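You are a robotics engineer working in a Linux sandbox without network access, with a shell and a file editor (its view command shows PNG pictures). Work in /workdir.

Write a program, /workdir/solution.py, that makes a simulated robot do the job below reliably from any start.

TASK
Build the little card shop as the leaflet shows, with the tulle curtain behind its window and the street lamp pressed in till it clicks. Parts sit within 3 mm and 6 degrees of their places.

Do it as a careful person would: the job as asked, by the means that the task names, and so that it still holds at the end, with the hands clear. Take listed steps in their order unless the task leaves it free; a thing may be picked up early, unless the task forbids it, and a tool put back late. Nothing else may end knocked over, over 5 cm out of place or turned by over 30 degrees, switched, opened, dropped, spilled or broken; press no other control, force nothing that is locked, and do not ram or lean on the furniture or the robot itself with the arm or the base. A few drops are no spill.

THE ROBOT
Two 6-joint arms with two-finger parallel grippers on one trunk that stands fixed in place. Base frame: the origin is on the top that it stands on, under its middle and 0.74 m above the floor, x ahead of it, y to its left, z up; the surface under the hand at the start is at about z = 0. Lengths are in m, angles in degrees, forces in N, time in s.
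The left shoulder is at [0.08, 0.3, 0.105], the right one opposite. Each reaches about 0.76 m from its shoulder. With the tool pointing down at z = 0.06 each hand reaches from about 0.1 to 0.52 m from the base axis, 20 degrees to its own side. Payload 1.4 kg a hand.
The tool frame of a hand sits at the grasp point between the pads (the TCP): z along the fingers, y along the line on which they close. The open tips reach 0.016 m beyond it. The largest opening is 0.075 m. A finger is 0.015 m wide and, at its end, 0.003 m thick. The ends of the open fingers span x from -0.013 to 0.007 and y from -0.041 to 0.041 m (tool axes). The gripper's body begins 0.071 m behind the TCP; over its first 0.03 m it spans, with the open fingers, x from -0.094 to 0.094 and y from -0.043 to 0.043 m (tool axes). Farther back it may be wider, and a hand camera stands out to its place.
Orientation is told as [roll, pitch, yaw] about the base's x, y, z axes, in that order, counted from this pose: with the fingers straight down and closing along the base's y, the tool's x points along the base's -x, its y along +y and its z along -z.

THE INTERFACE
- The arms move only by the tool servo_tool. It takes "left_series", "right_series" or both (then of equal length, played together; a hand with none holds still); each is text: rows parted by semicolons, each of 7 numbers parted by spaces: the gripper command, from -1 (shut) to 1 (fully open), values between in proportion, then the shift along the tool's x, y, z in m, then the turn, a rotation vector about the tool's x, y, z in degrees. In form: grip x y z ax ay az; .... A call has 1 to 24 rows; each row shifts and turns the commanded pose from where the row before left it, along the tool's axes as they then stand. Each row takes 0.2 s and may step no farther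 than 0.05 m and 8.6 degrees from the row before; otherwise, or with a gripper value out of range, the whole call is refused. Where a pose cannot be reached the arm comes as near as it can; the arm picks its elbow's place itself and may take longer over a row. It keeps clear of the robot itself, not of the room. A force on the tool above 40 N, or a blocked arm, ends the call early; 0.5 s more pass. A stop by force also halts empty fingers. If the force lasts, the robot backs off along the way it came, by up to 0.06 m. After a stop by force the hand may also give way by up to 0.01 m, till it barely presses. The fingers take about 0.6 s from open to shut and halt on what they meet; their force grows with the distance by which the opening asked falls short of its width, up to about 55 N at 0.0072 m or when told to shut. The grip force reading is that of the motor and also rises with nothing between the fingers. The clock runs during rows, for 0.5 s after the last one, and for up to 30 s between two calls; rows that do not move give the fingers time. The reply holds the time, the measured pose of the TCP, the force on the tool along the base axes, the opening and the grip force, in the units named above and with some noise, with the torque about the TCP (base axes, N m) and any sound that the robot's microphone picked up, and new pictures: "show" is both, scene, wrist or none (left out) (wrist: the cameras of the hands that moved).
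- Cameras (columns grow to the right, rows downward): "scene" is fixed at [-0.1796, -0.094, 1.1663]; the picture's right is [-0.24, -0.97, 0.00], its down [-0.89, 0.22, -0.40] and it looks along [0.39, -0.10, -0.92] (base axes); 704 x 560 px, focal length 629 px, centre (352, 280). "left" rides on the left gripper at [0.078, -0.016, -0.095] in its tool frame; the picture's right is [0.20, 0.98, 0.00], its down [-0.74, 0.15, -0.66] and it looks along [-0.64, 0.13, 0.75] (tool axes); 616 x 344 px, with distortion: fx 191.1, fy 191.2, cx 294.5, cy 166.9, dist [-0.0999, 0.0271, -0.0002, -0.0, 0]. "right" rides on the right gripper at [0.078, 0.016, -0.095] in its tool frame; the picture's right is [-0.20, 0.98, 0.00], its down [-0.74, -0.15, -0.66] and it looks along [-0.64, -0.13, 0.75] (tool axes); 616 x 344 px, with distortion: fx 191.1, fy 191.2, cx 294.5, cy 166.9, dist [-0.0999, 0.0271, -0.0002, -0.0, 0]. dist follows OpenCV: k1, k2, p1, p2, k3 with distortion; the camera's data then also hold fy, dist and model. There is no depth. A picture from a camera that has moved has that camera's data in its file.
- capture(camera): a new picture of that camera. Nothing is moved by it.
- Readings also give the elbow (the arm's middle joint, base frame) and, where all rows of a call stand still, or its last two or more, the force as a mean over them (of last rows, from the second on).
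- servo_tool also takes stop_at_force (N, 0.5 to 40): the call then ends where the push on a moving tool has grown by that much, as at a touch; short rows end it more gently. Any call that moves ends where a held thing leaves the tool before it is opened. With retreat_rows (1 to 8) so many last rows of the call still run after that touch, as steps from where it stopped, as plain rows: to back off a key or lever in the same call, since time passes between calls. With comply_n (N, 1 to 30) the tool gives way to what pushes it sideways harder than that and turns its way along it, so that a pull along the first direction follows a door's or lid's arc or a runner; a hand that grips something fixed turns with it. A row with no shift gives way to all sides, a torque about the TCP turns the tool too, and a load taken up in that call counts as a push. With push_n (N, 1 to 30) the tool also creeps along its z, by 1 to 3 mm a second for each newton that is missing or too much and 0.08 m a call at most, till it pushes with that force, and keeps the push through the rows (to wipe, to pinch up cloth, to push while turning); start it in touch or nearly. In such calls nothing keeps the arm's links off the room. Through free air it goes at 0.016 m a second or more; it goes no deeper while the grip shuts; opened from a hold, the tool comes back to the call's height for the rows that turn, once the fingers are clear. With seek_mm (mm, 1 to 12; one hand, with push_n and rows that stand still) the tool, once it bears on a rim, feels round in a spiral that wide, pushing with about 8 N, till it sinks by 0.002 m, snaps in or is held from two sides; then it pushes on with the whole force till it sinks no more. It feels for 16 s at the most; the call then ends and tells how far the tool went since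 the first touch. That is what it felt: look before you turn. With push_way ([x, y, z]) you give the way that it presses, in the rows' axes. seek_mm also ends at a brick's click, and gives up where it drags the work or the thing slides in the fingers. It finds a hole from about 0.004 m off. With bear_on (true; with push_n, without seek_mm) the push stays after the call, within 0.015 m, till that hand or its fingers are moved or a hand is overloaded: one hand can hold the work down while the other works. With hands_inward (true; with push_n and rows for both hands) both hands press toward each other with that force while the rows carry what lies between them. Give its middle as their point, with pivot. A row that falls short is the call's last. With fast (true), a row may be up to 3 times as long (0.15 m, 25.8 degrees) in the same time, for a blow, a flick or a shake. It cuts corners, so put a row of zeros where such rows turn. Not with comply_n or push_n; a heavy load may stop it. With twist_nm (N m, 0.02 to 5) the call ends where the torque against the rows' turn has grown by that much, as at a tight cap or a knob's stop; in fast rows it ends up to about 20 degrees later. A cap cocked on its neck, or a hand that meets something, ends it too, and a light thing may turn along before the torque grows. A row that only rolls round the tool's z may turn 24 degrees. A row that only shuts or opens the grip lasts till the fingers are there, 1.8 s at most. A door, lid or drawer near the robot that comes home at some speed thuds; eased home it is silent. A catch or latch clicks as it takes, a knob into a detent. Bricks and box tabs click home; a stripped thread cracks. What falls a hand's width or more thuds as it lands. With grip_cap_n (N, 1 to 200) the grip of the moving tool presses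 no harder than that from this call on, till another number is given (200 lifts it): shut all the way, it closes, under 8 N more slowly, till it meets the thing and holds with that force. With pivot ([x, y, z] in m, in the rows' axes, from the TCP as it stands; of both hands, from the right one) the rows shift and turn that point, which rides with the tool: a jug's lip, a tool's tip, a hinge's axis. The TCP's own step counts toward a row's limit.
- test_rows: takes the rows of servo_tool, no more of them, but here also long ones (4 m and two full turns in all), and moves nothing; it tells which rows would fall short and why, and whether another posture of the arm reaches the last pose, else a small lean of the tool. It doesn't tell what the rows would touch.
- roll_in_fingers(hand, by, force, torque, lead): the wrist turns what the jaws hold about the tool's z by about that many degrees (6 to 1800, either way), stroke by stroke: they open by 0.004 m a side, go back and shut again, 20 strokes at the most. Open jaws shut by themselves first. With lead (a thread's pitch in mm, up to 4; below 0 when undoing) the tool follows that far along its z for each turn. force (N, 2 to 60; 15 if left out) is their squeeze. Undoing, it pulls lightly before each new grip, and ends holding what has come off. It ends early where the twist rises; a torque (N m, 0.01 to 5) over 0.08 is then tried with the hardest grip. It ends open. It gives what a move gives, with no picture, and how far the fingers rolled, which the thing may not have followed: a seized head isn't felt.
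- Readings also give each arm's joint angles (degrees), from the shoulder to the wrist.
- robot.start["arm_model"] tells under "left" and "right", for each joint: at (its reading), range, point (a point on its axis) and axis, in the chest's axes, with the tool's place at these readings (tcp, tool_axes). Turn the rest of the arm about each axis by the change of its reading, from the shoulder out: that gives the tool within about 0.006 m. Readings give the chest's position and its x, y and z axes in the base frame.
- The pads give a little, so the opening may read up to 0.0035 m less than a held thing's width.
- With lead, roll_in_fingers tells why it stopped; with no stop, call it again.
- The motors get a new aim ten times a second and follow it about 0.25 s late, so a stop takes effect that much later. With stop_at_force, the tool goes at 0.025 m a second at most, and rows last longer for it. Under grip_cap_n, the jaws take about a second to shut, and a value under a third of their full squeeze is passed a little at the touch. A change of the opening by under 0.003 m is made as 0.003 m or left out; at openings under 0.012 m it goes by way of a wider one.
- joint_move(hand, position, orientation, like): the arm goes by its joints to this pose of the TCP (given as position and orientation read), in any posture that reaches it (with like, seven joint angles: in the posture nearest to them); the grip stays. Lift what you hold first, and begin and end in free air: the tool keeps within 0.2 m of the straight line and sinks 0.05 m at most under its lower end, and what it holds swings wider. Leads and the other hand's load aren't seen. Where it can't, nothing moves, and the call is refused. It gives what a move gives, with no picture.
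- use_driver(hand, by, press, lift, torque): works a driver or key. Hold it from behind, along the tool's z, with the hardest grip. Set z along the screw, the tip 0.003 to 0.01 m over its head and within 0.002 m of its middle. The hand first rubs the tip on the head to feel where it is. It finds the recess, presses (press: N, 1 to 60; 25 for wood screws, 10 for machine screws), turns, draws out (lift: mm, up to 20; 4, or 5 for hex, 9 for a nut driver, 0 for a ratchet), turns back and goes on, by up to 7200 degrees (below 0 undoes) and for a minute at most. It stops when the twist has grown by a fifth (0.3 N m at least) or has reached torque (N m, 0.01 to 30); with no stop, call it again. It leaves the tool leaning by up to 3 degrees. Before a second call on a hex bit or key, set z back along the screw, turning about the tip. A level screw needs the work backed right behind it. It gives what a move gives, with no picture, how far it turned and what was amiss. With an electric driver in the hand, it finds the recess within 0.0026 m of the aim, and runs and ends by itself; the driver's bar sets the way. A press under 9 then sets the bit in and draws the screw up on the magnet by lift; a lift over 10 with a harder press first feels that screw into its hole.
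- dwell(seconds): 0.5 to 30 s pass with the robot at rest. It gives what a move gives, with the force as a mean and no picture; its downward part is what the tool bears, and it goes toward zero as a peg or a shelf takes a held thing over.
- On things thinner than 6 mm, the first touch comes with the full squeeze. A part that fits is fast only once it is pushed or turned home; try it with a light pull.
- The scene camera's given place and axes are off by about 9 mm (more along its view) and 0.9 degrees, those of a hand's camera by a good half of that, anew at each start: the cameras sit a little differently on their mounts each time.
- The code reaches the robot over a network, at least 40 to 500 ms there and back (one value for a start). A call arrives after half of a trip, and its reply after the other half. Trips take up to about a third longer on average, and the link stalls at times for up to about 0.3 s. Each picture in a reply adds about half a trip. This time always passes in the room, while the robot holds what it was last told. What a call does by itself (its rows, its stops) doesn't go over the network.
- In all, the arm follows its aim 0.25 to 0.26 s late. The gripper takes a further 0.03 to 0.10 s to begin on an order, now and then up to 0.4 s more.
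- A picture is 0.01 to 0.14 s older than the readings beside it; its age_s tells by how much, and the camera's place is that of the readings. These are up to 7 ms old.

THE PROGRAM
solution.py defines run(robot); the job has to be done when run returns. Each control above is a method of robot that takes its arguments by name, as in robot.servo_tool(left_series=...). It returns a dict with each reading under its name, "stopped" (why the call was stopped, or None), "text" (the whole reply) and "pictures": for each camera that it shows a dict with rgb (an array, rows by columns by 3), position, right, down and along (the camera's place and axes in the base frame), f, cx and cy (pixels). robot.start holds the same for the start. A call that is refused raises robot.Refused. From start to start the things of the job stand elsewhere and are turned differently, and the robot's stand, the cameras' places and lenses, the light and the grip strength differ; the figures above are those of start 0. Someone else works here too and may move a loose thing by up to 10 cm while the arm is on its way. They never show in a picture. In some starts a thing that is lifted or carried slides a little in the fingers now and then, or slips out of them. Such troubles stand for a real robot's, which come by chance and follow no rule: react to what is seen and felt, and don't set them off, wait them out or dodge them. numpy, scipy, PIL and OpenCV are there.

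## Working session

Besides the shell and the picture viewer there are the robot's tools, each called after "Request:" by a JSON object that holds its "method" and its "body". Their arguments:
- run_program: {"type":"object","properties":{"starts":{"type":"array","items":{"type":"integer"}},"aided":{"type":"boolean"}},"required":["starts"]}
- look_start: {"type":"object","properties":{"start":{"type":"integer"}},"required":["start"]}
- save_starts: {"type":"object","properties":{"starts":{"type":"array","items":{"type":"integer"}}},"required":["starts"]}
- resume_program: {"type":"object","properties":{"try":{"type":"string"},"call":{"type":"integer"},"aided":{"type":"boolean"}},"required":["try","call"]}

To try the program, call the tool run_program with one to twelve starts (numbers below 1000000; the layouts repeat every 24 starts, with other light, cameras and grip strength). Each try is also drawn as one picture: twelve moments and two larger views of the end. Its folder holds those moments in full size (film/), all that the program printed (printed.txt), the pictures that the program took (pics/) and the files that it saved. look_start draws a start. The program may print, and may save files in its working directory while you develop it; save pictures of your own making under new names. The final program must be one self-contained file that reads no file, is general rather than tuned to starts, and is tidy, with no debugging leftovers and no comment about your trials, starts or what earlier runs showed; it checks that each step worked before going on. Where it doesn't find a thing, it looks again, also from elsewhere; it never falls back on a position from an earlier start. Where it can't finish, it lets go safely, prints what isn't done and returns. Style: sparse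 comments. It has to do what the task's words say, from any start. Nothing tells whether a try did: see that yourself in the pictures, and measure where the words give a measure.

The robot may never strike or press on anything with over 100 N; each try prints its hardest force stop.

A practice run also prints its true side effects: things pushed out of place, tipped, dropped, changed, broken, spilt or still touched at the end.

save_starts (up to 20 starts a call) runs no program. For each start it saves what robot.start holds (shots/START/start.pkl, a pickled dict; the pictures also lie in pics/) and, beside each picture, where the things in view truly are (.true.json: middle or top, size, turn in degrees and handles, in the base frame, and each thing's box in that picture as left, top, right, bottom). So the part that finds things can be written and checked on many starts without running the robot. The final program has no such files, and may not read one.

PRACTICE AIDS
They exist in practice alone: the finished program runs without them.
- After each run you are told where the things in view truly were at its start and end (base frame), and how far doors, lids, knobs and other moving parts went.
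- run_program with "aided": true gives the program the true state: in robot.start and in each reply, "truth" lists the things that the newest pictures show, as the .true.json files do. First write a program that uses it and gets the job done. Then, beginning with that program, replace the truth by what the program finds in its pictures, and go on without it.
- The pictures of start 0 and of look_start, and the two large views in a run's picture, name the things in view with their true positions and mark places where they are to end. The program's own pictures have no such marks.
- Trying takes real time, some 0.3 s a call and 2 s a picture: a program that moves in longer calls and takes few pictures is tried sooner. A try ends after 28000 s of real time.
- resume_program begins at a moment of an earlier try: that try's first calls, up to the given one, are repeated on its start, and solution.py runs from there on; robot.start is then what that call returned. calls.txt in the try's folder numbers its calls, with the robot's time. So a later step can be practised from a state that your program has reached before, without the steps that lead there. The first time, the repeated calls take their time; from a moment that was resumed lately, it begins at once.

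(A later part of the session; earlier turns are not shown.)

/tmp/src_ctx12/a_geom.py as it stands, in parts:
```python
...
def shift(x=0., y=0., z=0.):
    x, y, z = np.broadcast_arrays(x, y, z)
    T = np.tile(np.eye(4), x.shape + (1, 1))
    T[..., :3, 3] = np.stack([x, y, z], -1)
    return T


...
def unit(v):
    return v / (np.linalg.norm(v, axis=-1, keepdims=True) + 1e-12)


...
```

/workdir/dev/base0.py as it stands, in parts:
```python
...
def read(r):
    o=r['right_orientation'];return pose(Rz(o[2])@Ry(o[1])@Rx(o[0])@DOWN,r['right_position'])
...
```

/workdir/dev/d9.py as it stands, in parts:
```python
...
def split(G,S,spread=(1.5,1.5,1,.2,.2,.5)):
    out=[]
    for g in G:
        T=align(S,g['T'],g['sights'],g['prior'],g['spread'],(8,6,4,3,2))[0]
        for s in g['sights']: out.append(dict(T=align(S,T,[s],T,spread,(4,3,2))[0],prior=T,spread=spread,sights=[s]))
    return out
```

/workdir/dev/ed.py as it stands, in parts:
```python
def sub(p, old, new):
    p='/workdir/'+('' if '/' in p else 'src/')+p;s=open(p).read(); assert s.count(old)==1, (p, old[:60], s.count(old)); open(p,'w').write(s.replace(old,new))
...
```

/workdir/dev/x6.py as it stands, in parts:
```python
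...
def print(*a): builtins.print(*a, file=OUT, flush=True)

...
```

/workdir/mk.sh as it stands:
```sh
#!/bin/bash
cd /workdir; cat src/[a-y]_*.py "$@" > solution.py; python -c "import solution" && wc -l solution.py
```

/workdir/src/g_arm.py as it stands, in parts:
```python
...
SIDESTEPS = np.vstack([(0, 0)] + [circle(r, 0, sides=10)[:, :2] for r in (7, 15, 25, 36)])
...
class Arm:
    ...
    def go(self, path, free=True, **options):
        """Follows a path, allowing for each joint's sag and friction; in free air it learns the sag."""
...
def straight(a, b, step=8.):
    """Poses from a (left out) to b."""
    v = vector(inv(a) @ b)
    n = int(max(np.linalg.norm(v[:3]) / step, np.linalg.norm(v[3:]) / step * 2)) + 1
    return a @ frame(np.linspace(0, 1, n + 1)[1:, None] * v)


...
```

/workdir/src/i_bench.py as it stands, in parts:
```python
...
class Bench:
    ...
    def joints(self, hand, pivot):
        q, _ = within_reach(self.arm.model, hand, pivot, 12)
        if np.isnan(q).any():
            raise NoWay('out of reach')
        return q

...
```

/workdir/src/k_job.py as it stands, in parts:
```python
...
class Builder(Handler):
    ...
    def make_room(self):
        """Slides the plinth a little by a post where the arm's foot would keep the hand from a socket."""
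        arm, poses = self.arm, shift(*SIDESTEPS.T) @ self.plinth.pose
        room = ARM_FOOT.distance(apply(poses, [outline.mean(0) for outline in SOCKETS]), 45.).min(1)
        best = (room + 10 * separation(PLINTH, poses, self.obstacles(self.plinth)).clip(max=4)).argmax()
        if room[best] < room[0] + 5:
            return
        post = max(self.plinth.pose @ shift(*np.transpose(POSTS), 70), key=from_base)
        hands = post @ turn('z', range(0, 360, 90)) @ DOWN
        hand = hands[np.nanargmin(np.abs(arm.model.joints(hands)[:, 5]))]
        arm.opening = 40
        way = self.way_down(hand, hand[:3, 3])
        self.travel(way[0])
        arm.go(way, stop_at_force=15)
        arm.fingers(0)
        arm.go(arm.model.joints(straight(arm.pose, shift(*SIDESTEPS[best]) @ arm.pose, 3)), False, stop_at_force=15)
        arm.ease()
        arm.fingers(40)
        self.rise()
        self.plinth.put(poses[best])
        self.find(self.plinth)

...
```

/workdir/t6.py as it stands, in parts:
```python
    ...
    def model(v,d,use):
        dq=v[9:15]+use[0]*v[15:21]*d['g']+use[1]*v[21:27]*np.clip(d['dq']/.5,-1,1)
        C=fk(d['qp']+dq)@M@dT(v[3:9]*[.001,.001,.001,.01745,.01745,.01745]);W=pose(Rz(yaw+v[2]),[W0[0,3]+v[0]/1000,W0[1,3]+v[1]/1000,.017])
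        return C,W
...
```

Request:
{"method": "run_program", "body": {"starts": [34,35], "aided": true}}

```text
start 34: the program ran to its end; ended at 1174 s after 721 calls; force stops 0; side effects: none; picture: runs/047_start34/film.png
truly, at the start (base frame, m): shop plinth middle [0.335, -0.303, 0.051], turned -83.0 degrees; striped rear wall middle [0.404, -0.082, 0.048], turned -90.0 degrees; short side wall middle [0.236, -0.123, 0.048], turned -90.0 degrees; short side wall middle [0.292, -0.043, 0.048], turned -90.0 degrees; shop front wall middle [0.348, -0.083, 0.048], turned -90.0 degrees; tulle curtain middle [0.18, -0.123, 0.045], turned -90.0 degrees; arched gate middle [0.178, -0.033, 0.04], turned -90.0 degrees; little dress form middle [0.134, -0.412, 0.035], turned -51.0 degrees; little shop counter middle [0.229, -0.509, 0.017], turned 165.0 degrees; little rose pot middle [0.108, -0.644, 0.016], turned 75.0 degrees; little rose pot middle [0.172, -0.462, 0.016], turned -80.0 degrees; lattice roof middle [0.384, -0.57, 0.023], turned -81.0 degrees; roof sign middle [0.234, -0.038, 0.024], turned -90.0 degrees; brick chimney middle [0.205, -0.397, 0.017], turned -136.0 degrees; little street lamp middle [0.277, -0.634, 0.038], turned 67.0 degrees; blue house page middle [0.37, 0.345, 0.005], turned -92.0 degrees
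truly, at the end (base frame, m): shop plinth middle [0.335, -0.303, 0.051], turned -83.0 degrees; striped rear wall middle [0.396, -0.295, 0.058], turned -83.0 degrees; shop front wall middle [0.314, -0.305, 0.058], turned -83.0 degrees; tulle curtain middle [0.33, -0.33, 0.047], turned 96.0 degrees; little rose pot middle [0.283, -0.355, 0.024], turned 113.0 degrees; little rose pot middle [0.278, -0.315, 0.024], turned -50.0 degrees; lattice roof middle [0.355, -0.3, 0.118], turned -84.0 degrees; roof sign middle [0.354, -0.283, 0.149], turned -85.0 degrees; brick chimney middle [0.358, -0.335, 0.148], turned -175.0 degrees; blue house page middle [0.37, 0.345, 0.005], turned -92.0 degrees; brass thumb nut middle [0.27, 0.18, 0.006], turned 90.0 degrees; shop-front cover middle [0.218, 0.3, 0.006], turned -88.0 degrees; wooden spacer bead middle [0.218, 0.19, 0.005], turned 90.0 degrees; brass thumb nut middle [0.27, 0.124, 0.006], turned 90.0 degrees; card shop leaflet middle [0.597, -0.32, 0.133], turned -89.0 degrees; scrapbook leaflet middle [0.579, 0.48, 0.133], turned -90.0 degrees

start 35: the program ran to its end; ended at 1293 s after 719 calls; force stops 0; side effects: none; picture: runs/047_start35/film.png
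truly, at the start (base frame, m): shop plinth middle [0.132, -0.477, 0.051], turned -176.0 degrees; striped rear wall middle [0.425, -0.223, 0.048], turned -100.0 degrees; short side wall middle [0.253, -0.233, 0.048], turned -100.0 degrees; short side wall middle [0.322, -0.164, 0.048], turned -100.0 degrees; shop front wall middle [0.37, -0.213, 0.048], turned -100.0 degrees; tulle curtain middle [0.198, -0.223, 0.045], turned -100.0 degrees; arched gate middle [0.212, -0.134, 0.04], turned -100.0 degrees; little dress form middle [0.324, -0.545, 0.035], turned 112.0 degrees; little shop counter middle [0.377, -0.6, 0.017], turned 103.0 degrees; little rose pot middle [0.399, -0.4, 0.016], turned -37.0 degrees; little rose pot middle [0.069, -0.646, 0.016], turned 105.0 degrees; lattice roof middle [0.388, -0.728, 0.023], turned -176.0 degrees; roof sign middle [0.267, -0.149, 0.024], turned -100.0 degrees; brick chimney middle [0.313, -0.429, 0.017], turned -14.0 degrees; little street lamp middle [0.206, -0.692, 0.038], turned 98.0 degrees; blue house page middle [0.37, 0.245, 0.005], turned -92.0 degrees
truly, at the end (base frame, m): shop plinth middle [0.13, -0.49, 0.051], turned -179.0 degrees; short side wall middle [0.059, -0.511, 0.058], turned 91.0 degrees; shop front wall middle [0.13, -0.468, 0.058], turned -179.0 degrees; arched gate middle [0.168, -0.45, 0.042], turned 2.0 degrees; little rose pot middle [0.083, -0.433, 0.024], turned -82.0 degrees; little rose pot middle [0.123, -0.432, 0.024], turned -10.0 degrees; lattice roof middle [0.13, -0.51, 0.118], turned 180.0 degrees; roof sign middle [0.146, -0.51, 0.149], turned 179.0 degrees; brick chimney middle [0.095, -0.51, 0.148], turned -90.0 degrees; little street lamp middle [0.209, -0.428, 0.046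], turned 111.0 degrees; blue house page middle [0.37, 0.245, 0.005], turned -92.0 degrees; scrapbook leaflet middle [0.579, 0.38, 0.133], turned -90.0 degrees; back cover middle [0.23, 0.38, 0.035], turned -90.0 degrees; shop-front cover middle [0.218, 0.2, 0.006], turned -88.0 degrees; pink house page middle [0.37, 0.515, 0.005], turned -88.0 degrees; slotted panel stand middle [0.313, -0.203, 0.009], turned -100.0 degrees
```

```bash
cd /workdir; python dev/sum.py 47; grep -h 'locate rack' runs/047_start34/dev.txt | awk '{printf "%s ", $4}'; echo; grep -h 'examine' runs/047_start34/dev.txt | sed 's/\[.*//' | tr -d '\n'; echo; head -24 runs/047_start35/dev.txt | tail -9
```

```text
start34 T:left pot: stopped in row 5 (right hand): the held thing left the tool; the commanded pos | The shop is built. | t 1173.3 MB 398 cpu 77
start35 slid left wall[-0.25 4.25 -1.75] | slid right wall[-0.5 4.75 -2. ] | slid front wall[ 0. 0.25 -1. ] | !the arm would meet the | The shop is built. | t 1292.8 MB 383 cpu 77
0.35 0.50 0.48 0.41 0.40 0.54 0.38 0.52 0.50 0.59 0.59 0.60 0.51 0.65 0.58 
 examine counter 0.66  examine dress form 0.44  examine curtain 0.59  examine rear wall 0.43  examine left wall 0.65  examine right wall 0.58  examine gate 0.62  examine curtain 0.65  examine gate 0.73  examine front wall 0.45  examine left pot 0.47  examine right pot 0.56  examine curtain 0.71  examine gate 0.62  examine roof 0.62  examine chimney 0.53  examine sign 0.46 
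   locate chimney 36 0.67 [ 304.95 -433.37   -0.03  -14.86]
   plinth [ 121.32 -494.46    0.17 -178.27] 0.78
== counter cost 0.4 tilt -5 [ 0.  0. 31.] to [-34.  34.  16.] pic 41 call 112
   locate counter 41 0.90 [ 368.07 -607.35   -0.07  102.09]
   locate counter 42 0.81 [ 367.95 -607.33   -0.18  101.98]
   take [ 1.35  0.82  0.19  0.2  -0.23  0.09] [ 1.35  0.82  0.19  0.2  -0.23  0.09]
   gap 19.0 force 59 call 126
   plinth [ 120.86 -495.19   -0.19 -178.64] [ 96.   548.77 202.47  89.     4.58]
   plinth [ 121.37 -494.62   -0.25 -178.49] [ 83.   367.68 175.25  65.     7.59]
```

```bash
cd /workdir && cat > dev/tmp/s1.py <<'E'
import glob,re
tot=0;n=0
for f in sorted(glob.glob('/workdir/runs/0*/dev.txt')+glob.glob('/workdir/runs/0[012]*/printed.txt')):
    t=open(f).read();c=len(re.findall(r'\n   gap [\d.]+ force',t));tot+=c;n+=c>0
    for m in re.finditer(r'call (\d+) stopped in row (\d+)[^\n]*left the tool',t):
        pre=t[:m.start()];name=(re.findall(r'== (.*?) cost',pre) or ['?'])[-1]
        print(f.split('/')[3],name,'call',m[1],'row',m[2],'carry#',len(re.findall(r'\n   gap [\d.]+ force',pre))+1,'| prev:',re.sub(' +',' ',pre.split('\n')[-2])[:50])
print(tot,n)
E
python dev/tmp/s1.py
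```

```text
021_start0 roof call 551 row 5 carry# 1 | prev:  locate roof 138 0.62 [ 378.63 -727.29 1.76 74.61]
022_start7 sign call 562 row 10 carry# 1 | prev:  take [-0.41 0.12 0.34 0.03 0.11 -0.02] [-0.28 0. 
022_start9 counter call 106 row 8 carry# 1 | prev:  plinth [ 207.84 -431.42 0.35 85.38] [ 70. 341.14 
027_start8 ? call 248 row 1 carry# 1 | prev: C calls 8 cap 6.8/2.9 [-2.1 -0.4 3.9] plinth -0 0(
028_start1 ? call 201 row 5 carry# 1 | prev: G calls 8 cap 5.3/2.7 gap 6.9 [-0.8 -0.1 1.2] pl 1
028_start16 ? call 194 row 4 carry# 1 | prev: G calls 8 cap 4.7/2.9 gap 6.8 [ 0.3 -0.3 2. ] pl 1
028_start6 ? call 191 row 5 carry# 1 | prev: G calls 9 cap 4.7/3.0 gap 6.0 [0.3 0. 2.2] pl 1 0(Traceback (most recent call last):
  File "/workdir/dev/tmp/s1.py", line 7, in <module>
    print(f.split('/')[3],name,'call',m[1],'row',m[2],'carry#',len(re.findall(r'\n   gap [\d.]+ force',pre))+1,'| prev:',re.sub(' +',' ',pre.split('\n')[-2])[:50])
                                                                                                                                         ~~~~~~~~~~~~~~~^^^^
IndexError: list index out of range
```

```bash
cd /workdir && sed -i "s/        print(f.split/        if name!='?': print(f.split/; s/\\\\n   gap \[\\\\d.\]+ force/\\\\n== /g" dev/tmp/s1.py; python dev/tmp/s1.py; grep -l 'nowhere' runs/*/dev.txt
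```

```text
021_start0 roof call 551 row 5 carry# 13 | prev:  locate roof 138 0.62 [ 378.63 -727.29 1.76 74.61]
022_start7 sign call 562 row 10 carry# 15 | prev:  take [-0.41 0.12 0.34 0.03 0.11 -0.02] [-0.28 0. 
022_start9 counter call 106 row 8 carry# 2 | prev:  plinth [ 207.84 -431.42 0.35 85.38] [ 70. 341.14 
033_start17 rear wall call 217 row 6 carry# 5 | prev:  gap 1.9 force 58 call 216
034_start20 counter call 98 row 8 carry# 2 | prev:  take [ 0.37 -0.07 0.38 0.21 -0.23 0.01] [ 0.37 -0
034_start20 counter call 808 row 9 carry# 30 | prev:  gap 37.1 force 57 call 804
034_start20 counter call 997 row 1 carry# 37 | prev:  load 264 0.08 0.51 [-1. 12.5 1. ] SLID
043_start36 lamp call 843 row 7 carry# 20 | prev:  take [-1.19 -0.44 -0.93 1.12 0.61 -0.07] [-1.19 -
047_start34 left pot call 435 row 5 carry# 10 | prev:  take [ 3.22 0.11 0.34 0.07 -0.22 -0. ] [ 3.22 0.1
858 61
runs/022_start7/dev.txt
runs/022_start9/dev.txt
runs/026_start4/dev.txt
runs/032_start9/dev.txt
runs/033_start17/dev.txt
runs/043_start38/dev.txt
```

```bash
cd /workdir/dev && cat > /tmp/e.py <<'E'
from ed import *
sub('k_job.py',"arm, poses = self.arm, shift(*SIDESTEPS.T) @ self.plinth.pose","arm, steps = self.arm, SIDESTEPS[np.hypot(*SIDESTEPS.T) < 30]\n        poses = shift(*steps.T) @ self.plinth.pose")
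sub('k_job.py',"45.).min(1)","42.).min(1)")
sub('k_job.py',"""        arm.go(arm.model.joints(straight(arm.pose, shift(*SIDESTEPS[best]) @ arm.pose, 3)), False, stop_at_force=15)
""","""        pull = shift(*steps[best] + 10 * unit(steps[best])) @ arm.pose
        arm.go(arm.model.joints(straight(arm.pose, pull, 3)), free=False, stop_at_force=15)
""")
E
PYTHONPATH=. python /tmp/e.py; cd ..; ./mk.sh dev/hook.py dev/x6.py
```

```text
2166 solution.py
```

Request:
{"method": "run_program", "body": {"starts": [36,40,42,43,44,45], "aided": true}}

```text
start 36: the program ran to its end; ended at 1545 s after 929 calls; force stops 0; side effects: none; picture: runs/048_start36/film.png
truly, at the start (base frame, m): shop plinth middle [0.334, -0.369, 0.051], turned 99.0 degrees; striped rear wall middle [0.357, -0.094, 0.048], turned -79.0 degrees; short side wall middle [0.2, -0.166, 0.048], turned -79.0 degrees; short side wall middle [0.24, -0.076, 0.048], turned -79.0 degrees; shop front wall middle [0.302, -0.105, 0.048], turned -79.0 degrees; tulle curtain middle [0.145, -0.177, 0.045], turned -79.0 degrees; arched gate middle [0.126, -0.089, 0.04], turned -79.0 degrees; little dress form middle [0.355, -0.542, 0.035], turned -26.0 degrees; little shop counter middle [0.16, -0.627, 0.017], turned 163.0 degrees; little rose pot middle [0.434, -0.155, 0.016], turned -84.0 degrees; little rose pot middle [0.166, -0.528, 0.016], turned -15.0 degrees; lattice roof middle [0.404, -0.667, 0.023], turned 83.0 degrees; roof sign middle [0.182, -0.083, 0.024], turned -79.0 degrees; brick chimney middle [0.463, -0.427, 0.017], turned -75.0 degrees; little street lamp middle [0.242, -0.62, 0.038], turned 92.0 degrees; blue house page middle [0.37, 0.345, 0.005], turned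 -92.0 degrees
truly, at the end (base frame, m): shop plinth middle [0.334, -0.368, 0.051], turned 99.0 degrees; striped rear wall middle [0.273, -0.378, 0.058], turned 99.0 degrees; little rose pot middle [0.384, -0.314, 0.024], turned 178.0 degrees; little rose pot middle [0.39, -0.354, 0.024], turned 38.0 degrees; lattice roof middle [0.314, -0.371, 0.118], turned 100.0 degrees; roof sign middle [0.316, -0.386, 0.149], turned -80.0 degrees; brick chimney middle [0.307, -0.336, 0.148], turned 10.0 degrees; little street lamp middle [0.405, -0.438, 0.046], turned 65.0 degrees; blue house page middle [0.37, 0.345, 0.005], turned -92.0 degrees; brass thumb nut middle [0.27, 0.18, 0.006], turned 90.0 degrees; shop-front cover middle [0.218, 0.3, 0.006], turned -88.0 degrees; wooden spacer bead middle [0.218, 0.19, 0.005], turned 90.0 degrees; card shop leaflet middle [0.591, -0.32, 0.133], turned -90.0 degrees; brass thumb nut middle [0.27, 0.124, 0.006], turned 90.0 degrees; scrapbook leaflet middle [0.579, 0.48, 0.133], turned -90.0 degrees; wooden spacer bead middle [0.218, 0.142, 0.005], turned 90.0 degrees

start 40: the program ran to its end; ended at 1452 s after 942 calls; force stops 0; side effects: none; picture: runs/048_start40/film.png
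truly, at the start (base frame, m): shop plinth middle [0.332, -0.299, 0.051], turned -14.0 degrees; striped rear wall middle [0.422, -0.092, 0.048], turned -95.0 degrees; short side wall middle [0.251, -0.117, 0.048], turned -95.0 degrees; short side wall middle [0.314, -0.043, 0.048], turned -95.0 degrees; shop front wall middle [0.366, -0.087, 0.048], turned -95.0 degrees; arched gate middle [0.202, -0.023, 0.04], turned -95.0 degrees; little dress form middle [0.101, -0.535, 0.035], turned 69.0 degrees; little shop counter middle [0.161, -0.373, 0.017], turned -172.0 degrees; little rose pot middle [0.217, -0.511, 0.016], turned 149.0 degrees; little rose pot middle [0.039, -0.577, 0.016], turned 21.0 degrees; lattice roof middle [0.394, -0.521, 0.023], turned -85.0 degrees; brick chimney middle [0.037, -0.47, 0.017], turned 79.0 degrees; little street lamp middle [0.372, -0.637, 0.038], turned 81.0 degrees; blue house page middle [0.37, 0.345, 0.005], turned -92.0 degrees; card shop leaflet middle [0.586, -0.33, 0.133], turned -93.0 degrees; brass thumb nut middle [0.27, 0.18, 0.006], turned 90.0 degrees
truly, at the end (base frame, m): shop plinth middle [0.332, -0.299, 0.051], turned -14.0 degrees; striped rear wall middle [0.346, -0.239, 0.058], turned 166.0 degrees; short side wall middle [0.406, -0.296, 0.058], turned -104.0 degrees; short side wall middle [0.266, -0.262, 0.058], turned -104.0 degrees; shop front wall middle [0.326, -0.32, 0.058], turned -14.0 degrees; tulle curtain middle [0.355, -0.313, 0.047], turned 166.0 degrees; arched gate middle [0.286, -0.328, 0.042], turned 167.0 degrees; little dress form middle [0.36, -0.292, 0.043], turned -50.0 degrees; little shop counter middle [0.306, -0.258, 0.025], turned 166.0 degrees; little rose pot middle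 [0.362, -0.366, 0.024], turned 31.0 degrees; little rose pot middle [0.324, -0.356, 0.024], turned -38.0 degrees; lattice roof middle [0.337, -0.28, 0.118], turned -13.0 degrees; roof sign middle [0.322, -0.276, 0.149], turned 168.0 degrees; brick chimney middle [0.371, -0.287, 0.148], turned 77.0 degrees; little street lamp middle [0.24, -0.338, 0.046], turned -138.0 degrees; blue house page middle [0.37, 0.345, 0.005], turned -92.0 degrees

start 42: the program ran to its end; ended at 1734 s after 967 calls; force stops 0; side effects: none; picture: runs/048_start42/film.png
truly, at the start (base frame, m): shop plinth middle [0.285, -0.32, 0.051], turned -90.0 degrees; striped rear wall middle [0.407, -0.09, 0.048], turned -90.0 degrees; short side wall middle [0.239, -0.129, 0.048], turned -90.0 degrees; short side wall middle [0.296, -0.049, 0.048], turned -90.0 degrees; shop front wall middle [0.351, -0.089, 0.048], turned -90.0 degrees; tulle curtain middle [0.183, -0.129, 0.045], turned -90.0 degrees; arched gate middle [0.182, -0.039, 0.04], turned -90.0 degrees; little dress form middle [0.415, -0.226, 0.035], turned -60.0 degrees; little shop counter middle [0.134, -0.439, 0.017], turned 119.0 degrees; little rose pot middle [0.102, -0.519, 0.016], turned 14.0 degrees; little rose pot middle [0.394, -0.332, 0.016], turned 5.0 degrees; lattice roof middle [0.371, -0.538, 0.023], turned -103.0 degrees; roof sign middle [0.238, -0.044, 0.024], turned -90.0 degrees; brick chimney middle [0.2, -0.638, 0.017], turned -88.0 degrees; little street lamp middle [0.204, -0.559, 0.038], turned 82.0 degrees; blue house page middle [0.37, 0.345, 0.005], turned -92.0 degrees
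truly, at the end (base frame, m): shop plinth middle [0.284, -0.319, 0.051], turned -91.0 degrees; striped rear wall middle [0.346, -0.319, 0.058], turned 89.0 degrees; shop front wall middle [0.262, -0.319, 0.058], turned -91.0 degrees; arched gate middle [0.246, -0.28, 0.042], turned 88.0 degrees; little rose pot middle [0.226, -0.323, 0.024], turned 56.0 degrees; lattice roof middle [0.304, -0.318, 0.118], turned -90.0 degrees; roof sign middle [0.304, -0.302, 0.149], turned -89.0 degrees; brick chimney middle [0.304, -0.353, 0.148], turned 0.0 degrees; little street lamp middle [0.225, -0.238, 0.046], turned -24.0 degrees; blue house page middle [0.37, 0.345, 0.005], turned -92.0 degrees; brass thumb nut middle [0.27, 0.18, 0.006], turned 90.0 degrees; shop-front cover middle [0.218, 0.3, 0.006], turned -88.0 degrees; card shop leaflet middle [0.578, -0.342, 0.133], turned -88.0 degrees; wooden spacer bead middle [0.218, 0.19, 0.005], turned 90.0 degrees; brass thumb nut middle [0.27, 0.124, 0.006], turned 90.0 degrees; scrapbook leaflet middle [0.579, 0.48, 0.133], turned -90.0 degrees

start 43: the program ran to its end; ended at 1515 s after 918 calls; force stops 0; side effects: none; picture: runs/048_start43/film.png
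truly, at the start (base frame, m): shop plinth middle [0.258, -0.393, 0.051], turned -95.0 degrees; striped rear wall middle [0.437, -0.178, 0.048], turned -90.0 degrees; short side wall middle [0.269, -0.219, 0.048], turned -90.0 degrees; short side wall middle [0.324, -0.139, 0.048], turned -90.0 degrees; shop front wall middle [0.381, -0.179, 0.048], turned -90.0 degrees; tulle curtain middle [0.213, -0.22, 0.045], turned -90.0 degrees; arched gate middle [0.211, -0.13, 0.04], turned -90.0 degrees; little dress form middle [0.351, -0.535, 0.035], turned -87.0 degrees; little shop counter middle [0.08, -0.637, 0.017], turned 1.0 degrees; little rose pot middle [0.075, -0.446, 0.016], turned 72.0 degrees; little rose pot middle [0.22, -0.594, 0.016], turned 44.0 degrees; lattice roof middle [0.378, -0.708, 0.023], turned -112.0 degrees; roof sign middle [0.267, -0.134, 0.024], turned -90.0 degrees; brick chimney middle [0.398, -0.527, 0.017], turned -108.0 degrees; little street lamp middle [0.248, -0.757, 0.038], turned 56.0 degrees; blue house page middle [0.37, 0.245, 0.005], turned -92.0 degrees
truly, at the end (base frame, m): shop plinth middle [0.258, -0.394, 0.051], turned -95.0 degrees; shop front wall middle [0.236, -0.392, 0.058], turned -95.0 degrees; tulle curtain middle [0.248, -0.419, 0.047], turned 84.0 degrees; little rose pot middle [0.197, -0.434, 0.024], turned 10.0 degrees; little rose pot middle [0.2, -0.394, 0.024], turned -140.0 degrees; lattice roof middle [0.278, -0.396, 0.118], turned -96.0 degrees; roof sign middle [0.28, -0.38, 0.149], turned 83.0 degrees; brick chimney middle [0.274, -0.43, 0.148], turned -7.0 degrees; blue house page middle [0.37, 0.245, 0.005], turned -92.0 degrees; scrapbook leaflet middle [0.579, 0.38, 0.133], turned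 -90.0 degrees; back cover middle [0.23, 0.38, 0.035], turned -90.0 degrees; shop-front cover middle [0.218, 0.2, 0.006], turned -88.0 degrees; pink house page middle [0.37, 0.515, 0.005], turned -88.0 degrees; card shop leaflet middle [0.593, -0.4, 0.133], turned -92.0 degrees; slotted panel stand middle [0.323, -0.179, 0.009], turned -90.0 degrees; brass thumb nut middle [0.27, 0.08, 0.006], turned 90.0 degrees

start 44: the program ran to its end; ended at 1962 s after 978 calls; force stops 0; side effects: none; picture: runs/048_start44/film.png
truly, at the start (base frame, m): shop plinth middle [0.258, -0.311, 0.051], turned 70.0 degrees; striped rear wall middle [0.435, -0.075, 0.048], turned -90.0 degrees; short side wall middle [0.267, -0.115, 0.048], turned -90.0 degrees; short side wall middle [0.323, -0.035, 0.048], turned -90.0 degrees; shop front wall middle [0.379, -0.075, 0.048], turned -90.0 degrees; tulle curtain middle [0.211, -0.115, 0.045], turned -90.0 degrees; arched gate middle [0.21, -0.025, 0.04], turned -90.0 degrees; little dress form middle [0.205, -0.467, 0.035], turned 144.0 degrees; little shop counter middle [0.143, -0.487, 0.017], turned -103.0 degrees; little rose pot middle [0.428, -0.275, 0.016], turned 162.0 degrees; little rose pot middle [0.265, -0.654, 0.016], turned -98.0 degrees; lattice roof middle [0.386, -0.553, 0.023], turned -101.0 degrees; roof sign middle [0.266, -0.03, 0.024], turned -90.0 degrees; brick chimney middle [0.11, -0.573, 0.017], turned 64.0 degrees; little street lamp middle [0.245, -0.536, 0.038], turned 80.0 degrees; blue house page middle [0.37, 0.345, 0.005], turned -92.0 degrees
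truly, at the end (base frame, m): shop plinth middle [0.257, -0.31, 0.051], turned 70.0 degrees; striped rear wall middle [0.199, -0.289, 0.058], turned -110.0 degrees; little rose pot middle [0.327, -0.287, 0.024], turned -113.0 degrees; little rose pot middle [0.314, -0.325, 0.024], turned -132.0 degrees; lattice roof middle [0.239, -0.303, 0.118], turned 69.0 degrees; roof sign middle [0.233, -0.317, 0.149], turned -112.0 degrees; brick chimney middle [0.251, -0.27, 0.148], turned 159.0 degrees; blue house page middle [0.37, 0.345, 0.005], turned -92.0 degrees; brass thumb nut middle [0.27, 0.18, 0.006], turned 90.0 degrees; shop-front cover middle [0.218, 0.3, 0.006], turned -88.0 degrees; card shop leaflet middle [0.591, -0.32, 0.133], turned -90.0 degrees; wooden spacer bead middle [0.218, 0.19, 0.005], turned 90.0 degrees; brass thumb nut middle [0.27, 0.124, 0.006], turned 90.0 degrees; scrapbook leaflet middle [0.579, 0.48, 0.133], turned -90.0 degrees; wooden spacer bead middle [0.218, 0.142, 0.005], turned 90.0 degrees; back cover middle [0.23, 0.48, 0.035], turned -90.0 degrees

start 45: the program ran to its end; ended at 1195 s after 776 calls; force stops 0; side effects: none; picture: runs/048_start45/film.png
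truly, at the start (base frame, m): shop plinth middle [0.324, -0.297, 0.051], turned -29.0 degrees; striped rear wall middle [0.435, -0.075, 0.048], turned -90.0 degrees; short side wall middle [0.267, -0.115, 0.048], turned -90.0 degrees; short side wall middle [0.323, -0.035, 0.048], turned -90.0 degrees; shop front wall middle [0.379, -0.075, 0.048], turned -90.0 degrees; tulle curtain middle [0.211, -0.115, 0.045], turned -90.0 degrees; arched gate middle [0.21, -0.025, 0.04], turned -90.0 degrees; little dress form middle [0.13, -0.427, 0.035], turned 17.0 degrees; little shop counter middle [0.19, -0.549, 0.017], turned 100.0 degrees; little rose pot middle [0.138, -0.532, 0.016], turned -159.0 degrees; little rose pot middle [0.188, -0.624, 0.016], turned 58.0 degrees; lattice roof middle [0.391, -0.582, 0.023], turned -106.0 degrees; roof sign middle [0.266, -0.03, 0.024], turned -90.0 degrees; brick chimney middle [0.243, -0.496, 0.017], turned 43.0 degrees; little street lamp middle [0.181, -0.496, 0.038], turned 113.0 degrees; blue house page middle [0.37, 0.345, 0.005], turned -92.0 degrees
truly, at the end (base frame, m): shop plinth middle [0.324, -0.297, 0.051], turned -29.0 degrees; striped rear wall middle [0.354, -0.243, 0.058], turned 151.0 degrees; short side wall middle [0.271, -0.245, 0.058], turned -119.0 degrees; shop front wall middle [0.313, -0.316, 0.058], turned -29.0 degrees; arched gate middle [0.271, -0.312, 0.042], turned 152.0 degrees; lattice roof middle [0.334, -0.28, 0.118], turned -30.0 degrees; roof sign middle [0.32, -0.271, 0.149], turned 149.0 degrees; brick chimney middle [0.364, -0.298, 0.148], turned 60.0 degrees; blue house page middle [0.37, 0.345, 0.005], turned -92.0 degrees; brass thumb nut middle [0.27, 0.18, 0.006],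 turned 90.0 degrees; shop-front cover middle [0.218, 0.3, 0.006], turned -88.0 degrees; wooden spacer bead middle [0.218, 0.19, 0.005], turned 90.0 degrees; card shop leaflet middle [0.588, -0.345, 0.133], turned -91.0 degrees; brass thumb nut middle [0.27, 0.124, 0.006], turned 90.0 degrees; scrapbook leaflet middle [0.579, 0.48, 0.133], turned -90.0 degrees; wooden spacer bead middle [0.218, 0.142, 0.005], turned 90.0 degrees
```

```bash
cd /workdir; python dev/sum.py 48
```

```text
start36 slid rear wall[ 0.25 3.25 -1. ] | slid left wall[ 0. 4.5 -2. ] | slid front wall[ 0.25 -0.5 0.5 ] | right pot x4 | roof x16 | slid roof[-0.25 0. 3.5 ] | slid roof[ 0.5 -0.5 4.25] | slid roof[-0.5 0. 3. ] | slid roof[ 0.25 -0.5 2.5 ] | T:roof: it would not go in. | slid roof[0.25 0. 2. ] | The shop is built. | t 1544.3 MB 378 cpu 77
start40 !the arm would meet the | T:lamp: it did not click. | BAD curtain [0, 6, 0] t11 | The curtain redo | The shop is built. | t 1451.7 MB 391 cpu 96
start42 curtain x4 | BAD curtain [0, -7, 0] t11 | The curtain redo | BAD curtain [0, -7, 0] t11 | The curtain redo | BAD curtain [0, -7, 0] t11 | The curtain redo | right pot x9 | The shop is built. | t 1733.8 MB 381 cpu 83
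start43 slid rear wall[-0.75 3. -1.5 ] | lamp x16 | T:lamp: it would not go in. | sign x4 | The shop is built. | t 1514.4 MB 380 cpu 77
start44 T:counter: the counter is not where it was. | BAD curtain [0, 6, 0] t11 | The curtain redo | BAD curtain [-1, 6, 0] t11 | The curtain redo | front wall x5 | The shop is built. | t 1961.6 MB 393 cpu 111
start45 curtain x7 | T:roof: the roof is not where it was. | slid roof[-0.5 3. 3. ] | BAD sign [-1, 3, 0] t0 | The shop is built. | t 1194.5 MB 376 cpu 80
```

```bash
cd /workdir; sec(){ awk -v a="^== $2" -v b="^== $3" '$0~a{f=1} $0~b{f=0} f' runs/$1/dev.txt | tr -s ' ' | cut -c1-140; }; sec 048_start40 lamp roof | grep -v plinth | head -32; echo; sec 048_start43 lamp roof | grep -v 'plinth\|lower [12]' | sed -n '1,12p;20,40p'
```

```text
== lamp cost 0.8 tilt -0 [ 0. 0. 23.] to [-80. -60. 16.] pic 139 call 532
 locate lamp 139 0.73 [ 375.41 -636.75 0.01 -0. ]
 locate lamp 140 0.75 [ 375.35 -637.06 -0.09 -0. ]
 take [-0.48 -0.37 2.16 0.14 0.44 0. ] [-0.48 -0.37 2.16 0.14 0.44 0. ]
 gap 16.4 force 50 call 549
 lower -2 [ 0.76 0.97 -0.03 -0.22 -0.06 0.11] F [1.0, -0.4, 3.5]
 press 6 [ 1.89 1.46 -0.35 -0.35 -0.1 0.11] F [1.3, 0.4, 8.6]
 press 8 [ 6.51 8.83 29.64 -89.51 154.81 0.28] F [1.4, -0.4, 2.0]
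 press 13 [ 13.35 9.99 22.72 -88.54 153.36 -1.03] F [0.8, 1.1, 7.3]
Trouble with the lamp: it did not click.
 recover 582 146
== lamp cost 8.8 tilt -0 [ 0. 0. 63.] to [ 96. -618. 0.] pic 146 call 588
 take [-0.9 -0.14 -0.03 -0.8 0.16 0. ] [-0.9 -0.14 -0.03 -0.8 0.16 0. ]
 gap 14.6 force 50 call 603
 lower -3 [-0.88 2.58 -0.77 0.03 -0.06 0.2 ] F [-0.4, -1.4, 6.3]
== lamp cost 0.8 tilt -0 [ 0. 0. 23.] to [-80. -60. 16.] pic 152 call 614
 locate lamp 152 0.81 [ 95.87 -623.28 -0.01 141.46]
 locate lamp 153 0.71 [ 96.62 -623.75 -0.08 141.46]
 take [-0.35 -0.34 -0.33 -0.11 0.63 -0. ] [-0.35 -0.34 -0.33 -0.11 0.63 -0. ]
 gap 16.4 force 50 call 628
 lower -2 [ 1.21 0.69 0.41 0.01 -0.02 0.07] F [0.0, 0.5, 4.6]
 press 6 [ 1.87 0.35 -0. 0.08 -0.23 0.06] F [-0.8, -0.9, 7.6]
 press 8 [ 3.61 3.05 31.71 -69.05 164.86 -0.39] F [1.3, -0.8, 7.5]
 press 13 [ 4.3 3.24 31.08 -68.87 164.85 -0.68] F [1.0, 0.9, 14.2]
 !! call 662 None ['heard: snap']
 press 18 [ 3.82 3.65 29.76 -69.02 164.8 -1.03] F [0.2, 0.6, 18.1]
 clicked TRUE [ -0.64 0.33 -0. -125. ] tilt 0
 examine curtain 0.73 [-0.1 1.1 0.1 10.7 -0. -0.1] TRUE [ 0.16 5.83 0. 180. ] tilt 11 pic 166 6
The curtain does not stand right; it is taken again.
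 examine gate 0.60 [-0.2 0.1 -0.1 -0.9 -0.1 0.2] TRUE [ -0.07 -0.58 -0. -179. ] tilt 0 pic 168 2
== front wall cost 9.6 tilt -35 [-32. 0. 76.] to [-45. 56. 18.] pic 168 call 686
 take [-0.41 -0.09 1.98 -0.02 0.66 -0. ] [-0.17 0. 1.98 0. 0.66 0. ]

== lamp cost 0.9 tilt -0 [ 0. 0. 23.] to [-80. -60. 16.] pic 125 call 481
 locate lamp 125 0.72 [ 251.21 -760.04 -0.11 0. ]
 locate lamp 126 0.73 [ 251.52 -759.83 -0.11 0. ]
 take [ 1.65 0.15 -6.48 -0.83 1.01 0. ] [ 1.65 0.15 -6.48 -0.83 1.01 0. ]
 gap 16.3 force 59 call 497
 lower -2 [-0.64 0.55 5.75 0.02 0.27 -0.53] F [-0.4, 2.4, 13.6]
 lower -2 [-1.34 0.32 6.14 0.15 0.14 -0.42] F [-2.5, 4.0, 15.8]
 lower -2 [-3.98 3.36 6.13 -0.36 -0.04 -0.44] F [-2.1, 2.3, 15.5]
 lower -2 [-1.14 -0.2 6.38 -0.29 -0.12 -0.55] F [-0.8, 1.6, 11.9]
 lower -2 [-0.32 0.56 5.82 -0.69 0.28 -0.58] F [-0.4, 0.4, 12.5]
 lower -2 [-1.87 -0.39 6.62 -0.49 0.11 -0.27] F [-0.4, 1.5, 11.8]
 lower -2 [-1.67 2.16 6.69 -0.05 0.1 -0.21] F [-1.3, 1.6, 12.3]
 lower -2 [ 1.37 -0.47 5.67 -0.18 0.51 -0.1 ] F [-1.0, 1.6, 14.1]
 lower -2 [ 2.6 4.38 6.07 0.15 0.1 -0.37] F [-1.4, 3.1, 12.6]
 lower -2 [-4.49 -2.44 5.85 0.17 0.38 0.13] F [-1.9, 2.5, 13.7]
Trouble with the lamp: it would not go in.
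 recover 675 137
 load 141 0.42 0.48 [-0.5 0.5 1. ] 
 load 142 0.43 0.49 [-0.75 0.75 1.25] 
 lower -3 [ 0.54 4.34 -1.3 0.13 -0.02 0.2 ] F [-0.5, -0.6, 1.5]
== lamp cost 0.8 tilt -0 [ 0. 0. 23.] to [-80. -60. 16.] pic 143 call 698
 locate lamp 143 0.81 [ 96.63 -620.25 -0.02 -143.54]
 locate lamp 144 0.71 [ 97.46 -620.09 -0.08 -143.54]
 take [-1.04 0.31 1.21 -0.2 0.55 -0. ] [-1.04 0.31 1.21 -0.2 0.55 -0. ]
 gap 16.3 force 59 call 710
 lower -2 [-0.02 -0.61 0.77 -0.25 0.06 0.07] F [-1.2, 2.9, 7.7]
 press 6 [ 1.42 -1.33 0.63 -0.28 -0.16 0.28] F [0.1, -0.4, 8.4]
 press 8 [ 1.7 -1.01 31.99 45.78 172.29 0.07] F [0.5, -0.2, 7.9]
 !! call 743 None ['heard: snap']
 press 13 [ 1.68 -0.36 29.75 45.79 171.9 0.86] F [-0.4, 1.4, 12.6]
 clicked TRUE [ -0.06 -0.21 0. -55. ] tilt 0
 examine curtain 0.81 [-0.3 1.6 0.7 0.7 -0.1 -0.7] TRUE [ -0.22 0.22 0. 179. ] tilt 0 pic 153 2
 examine gate 0.66 [-0.2 0.7 0.2 0.6 -0. 1.4] TRUE [ 0.21 0.56 0. -179. ] tilt 0 pic 155 2
```

```bash
cd /workdir && sec(){ awk -v a="^== $2" -v b="^== $3" '$0~a{f=1} $0~b{f=0} f' runs/$1/dev.txt | tr -s ' ' | cut -c1-140; }; sec 048_start36 roof chimney | grep -v 'lower [12]' | head -40; echo; sec 048_start45 roof zzz | grep 'examine\|lower\|press\|take\|load'; grep -h 'examine \(roof\|sign\|chimney\)' runs/04[378]*/dev.txt | sed 's/ 0\.[0-9]* \[.*TRUE//; s/pic.*//' | tr -s ' ' | awk '{printf "%s;", $0} NR%3==0{print ""}' | sed 's/examine//g; s/tilt/t/g'
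```

```text
== roof cost 0.8 tilt -20 [ 0. 0. 47.] to [ 0. 20. 101.] pic 144 call 594
 locate roof 144 0.69 [ 406.66 -672.38 1.25 82.64]
 locate roof 145 0.54 [ 408.09 -672.48 1.45 82.55]
 take [ 4.48 -0.19 -0.13 0.31 -0.42 0.57] [ 4.48 -0.19 -0.13 0.31 -0.42 0.57]
 gap 29.3 force 59 call 607
 lower -4 [-0.32 -2.19 4.16 -0.72 0.16 0.33] F [2.3, -1.1, 5.8]
 lower -4 [-0.01 -0.33 4.43 -1.1 0.38 0.24] F [1.2, -1.5, 6.3]
 lower -4 [ 0.18 -2.54 4.41 -0.93 0.45 -0.02] F [1.4, -0.1, 6.8]
 load 151 0.18 0.32 [-0.25 0. 3.5 ] SLID
 lower -4 [-0.27 -2.06 6.1 -1.75 0.34 0.34] F [0.1, -1.9, 7.0]
 lower -4 [-1.72 -1.19 5.45 -1.17 0.42 0.42] F [1.6, -0.8, 7.0]
 lower -4 [ 2.41 -0.6 5.1 -1.06 0.29 0.07] F [2.1, -1.9, 9.1]
 load 152 0.16 0.25 [ 0. -0.25 2.25] 
 lower -4 [-0.18 -1.65 3.38 -1.03 0.1 0.07] F [1.3, -1.0, 9.1]
 lower -4 [ 0.08 0.84 3.31 -1.02 0.3 0.16] F [-0.3, 0.1, 5.6]
 lower -4 [-4.73 -1.38 3.12 -1.07 0.42 -0.02] F [1.7, 0.1, 7.8]
 load 153 0.10 0.25 [ 0.5 -0.5 4.25] SLID
 lower -4 [ 0.96 -0.82 5.55 -1.09 0.36 0.44] F [0.8, -2.0, 7.7]
 lower -4 [-2.62 -2.03 4.23 -0.88 0.36 0.25] F [0.8, -0.5, 7.6]
 lower -4 [ 2.42 0.06 4.02 -1.03 0.25 0.12] F [0.8, -0.5, 6.3]
 load 154 0.07 0.24 [-0.5 0. 3. ] SLID
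 lower -4 [ 1.2 -2.12 5.53 -0.95 0.18 0.35] F [2.3, -0.7, 8.8]
 lower -4 [-2.16 -0.62 4.21 -0.72 0. 0.44] F [1.2, -0.2, 7.4]
 lower -4 [-4.91 -0.78 3.1 -0.52 0.2 0.24] F [0.6, -1.1, 6.9]
 load 155 0.10 0.27 [ 0.25 -0.5 2.5 ] SLID
 lower -4 [ 2.86 -0.85 4.16 -0.99 -0.08 0.26] F [1.1, 0.2, 7.4]
Trouble with the roof: it would not go in.
 recover 780 156
 plinth [ 342.41 -379.79 -0.01 97.52] [ 41. 165.9 55.36 32. 11.43]
 load 160 0.12 0.22 [0. 0.25 2. ] 
 load 161 0.13 0.24 [0.25 0. 2. ] SLID
 lower -3 [ 2. -0.76 0.07 -0.36 -0.15 0.05] F [0.9, 0.5, 4.1]
 plinth [ 342.99 -378.08 0.01 97.74] [ 71. 129.87 61.84 64. 10.6 ]
== roof cost 0.3 tilt 10 [ 0. 0. 47.] to [ 0. 20. 101.] pic 163 call 806
 locate roof 163 0.72 [ 85.79 -621.34 -0.06 7.32]
 locate roof 164 0.70 [ 86.01 -621.13 -0.05 7.36]
 take [ 0.26 -0.52 0.38 -0.07 0.22 0. ] [ 0.26 -0.52 0.38 -0.07 0.22 0. ]
 gap 29.4 force 59 call 817
 lower -4 [ 0.91 -1.09 0.14 -0.27 0.08 0.06] F [1.3, -1.4, 5.6]
 press 6 [ 2.62 -1.16 -0.34 -0.19 -0.32 0.17] F [1.0, -0.8, 9.0]

 take [ 0.4 -0.17 0.52 0.24 0.2 -0.09] [ 0.4 -0.17 0.52 0.24 0.2 -0.09]
 load 168 0.19 0.65 [-0.5 3. 3. ] SLID
 lower -4 [ 1.13 -0.09 1.56 0.51 -0.59 -0.01] F [2.3, 1.0, 4.7]
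 press 6 [ 1.07 -0.54 1.03 0.59 -0.3 0.02] F [1.2, 0.0, 7.6]
 examine roof 0.66 [ 0.6 -0.3 0.5 0. 0. 0.3] TRUE [1.38 0.2 0. 0. ] tilt 0 pic 172 1
 take [ 0.06 -0.08 1.04 0.22 0.5 -0.01] [ 0.06 -0.08 1.04 0.22 0.5 -0.01]
 lower -2 [ 0.77 -0.69 -1.62 0.04 0.22 0.02] F [2.5, 0.8, 1.6]
 press 6 [-0.36 -1.2 -3.33 -0.17 0.61 0.28] F [-1.7, 0.2, 5.8]
 examine chimney 0.61 [-1.4 -1. -0.4 -0.3 -0.3 0.1] TRUE [-0.12 -1.4 -0.12 89.94] tilt 0 pic 180 1
 take [-0.23 -0.05 -0.07 0.08 -0.02 -0.01] [-0.84 0. -0.07 0. -0.02 0. ]
 lower -2 [ 0.22 -0.7 -2.28 -0.1 0.09 0.16] F [0.1, -0.5, 0.0]
 press 6 [ 0.91 -0.5 -3.53 0.09 -0.02 0.11] F [1.2, 0.2, 8.6]
 examine sign 0.78 [ 1.4 -0.8 -0.7 1.7 0.4 -1.7] TRUE [ -1.04 3.21 -0.16 178.27] tilt 0 pic 190 3
  roof [ 0.63 1.01 -0. 0. ] t 0 ;  chimney [ 0.26 -0.45 -0.04 -90.11] t 0 ;  sign [ 0.29 -0.74 -0.06 179.08] t 0 ;
  roof [ 0.25 0.1 -0. -1. ] t 0 ;  chimney [ 2.36 0.41 0.3 -90.87] t 0 ;  sign [-1.04 -0.9 -0.03 1.99] t 0 ;
  roof [ 1.46 -1.62 -0. 0. ] t 0 ;  chimney [ 1.04 -0.31 0.14 -179.78] t 0 ;  sign [ -0.17 1.24 0.12 -177.9 ] t 0 ;
  roof [-0.83 1.01 -0. 0. ] t 0 ;  chimney [ -1.8 -1.49 0.43 178.89] t 0 ;  sign [-0.44 0.3 0.34 2. ] t 0 ;
  sign [ 1.42 1.1 0.43 -2.84] t 0 ;  roof [0.17 0.22 0. 1. ] t 0 ;  roof [ 1. -1. -0. 0.] t 0 ;
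  chimney [ -0.03 -0.19 0.36 -88.96] t 0 ;  sign [-2.14 0.38 0.13 -2.04] t 0 ;  roof [ 0.66 -0.91 0. 0. ] t 0 ;
  chimney [ 0.64 -0.39 0.34 -89.93] t 0 ;  sign [ -1.47 -0.08 0.15 -177.84] t 0 ;  roof [-1.27 1.06 -0. 0. ] t 0 ;
  chimney [-0.67 0.29 0.15 -0.11] t 0 ;  sign [-0.61 -1.04 0.15 0.95] t 0 ;  sign [-1.71 1.09 0.39 -2.61] t 1 ;
  roof [ 0.45 0.09 -0. -1. ] t 0 ;  chimney [ 0.67 0.27 0.4 -90.82] t 0 ;  sign [-1.07 1.64 -0.35 -1.93] t 0 ;
  roof [0.37 1. 0. 0. ] t 0 ;  chimney [ 0.9 -0.15 0.05 90.08] t 0 ;  sign [-0.68 -0.97 0.32 -1.91] t 0 ;
  roof [ 1. -0.92 0. 0. ] t 0 ;  chimney [ 0.24 0.62 0.19 -90.23] t 0 ;  sign [ -0.24 1. 0.03 -179.08] t 0 ;
  roof [0.01 0.62 0. 0. ] t 0 ;  chimney [ 1.1 1.53 -0.13 90.08] t 0 ;  sign [ 1.07 -1.25 0.39 -177.91] t 0 ;
  roof [-1.38 1.98 0. 0. ] t 0 ;  chimney [-0.08 -1.17 0.46 89.83] t 0 ;  sign [ 0.69 -1.62 0.33 1.84] t 0 ;
  roof [0.25 0.1 0. 0. ] t 0 ;  chimney [ 1.02 0.05 0.2 89.82] t 0 ;  sign [ -1.36 0.18 0.05 177.8 ] t 0 ;
  roof [ 1.36 -0.35 -0. 0. ] t 0 ;  chimney [-0.23 -0.05 0.48 89.84] t 0 ;  sign [ 0.09 0.6 0.2 178.12] t 0 ;
  roof [1.38 0.2 0. 0. ] t 0 ;  chimney [-0.12 -1.4 -0.12 89.94] t 0 ;  sign [ -1.04 3.21 -0.16 178.27] t 0 ;
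```

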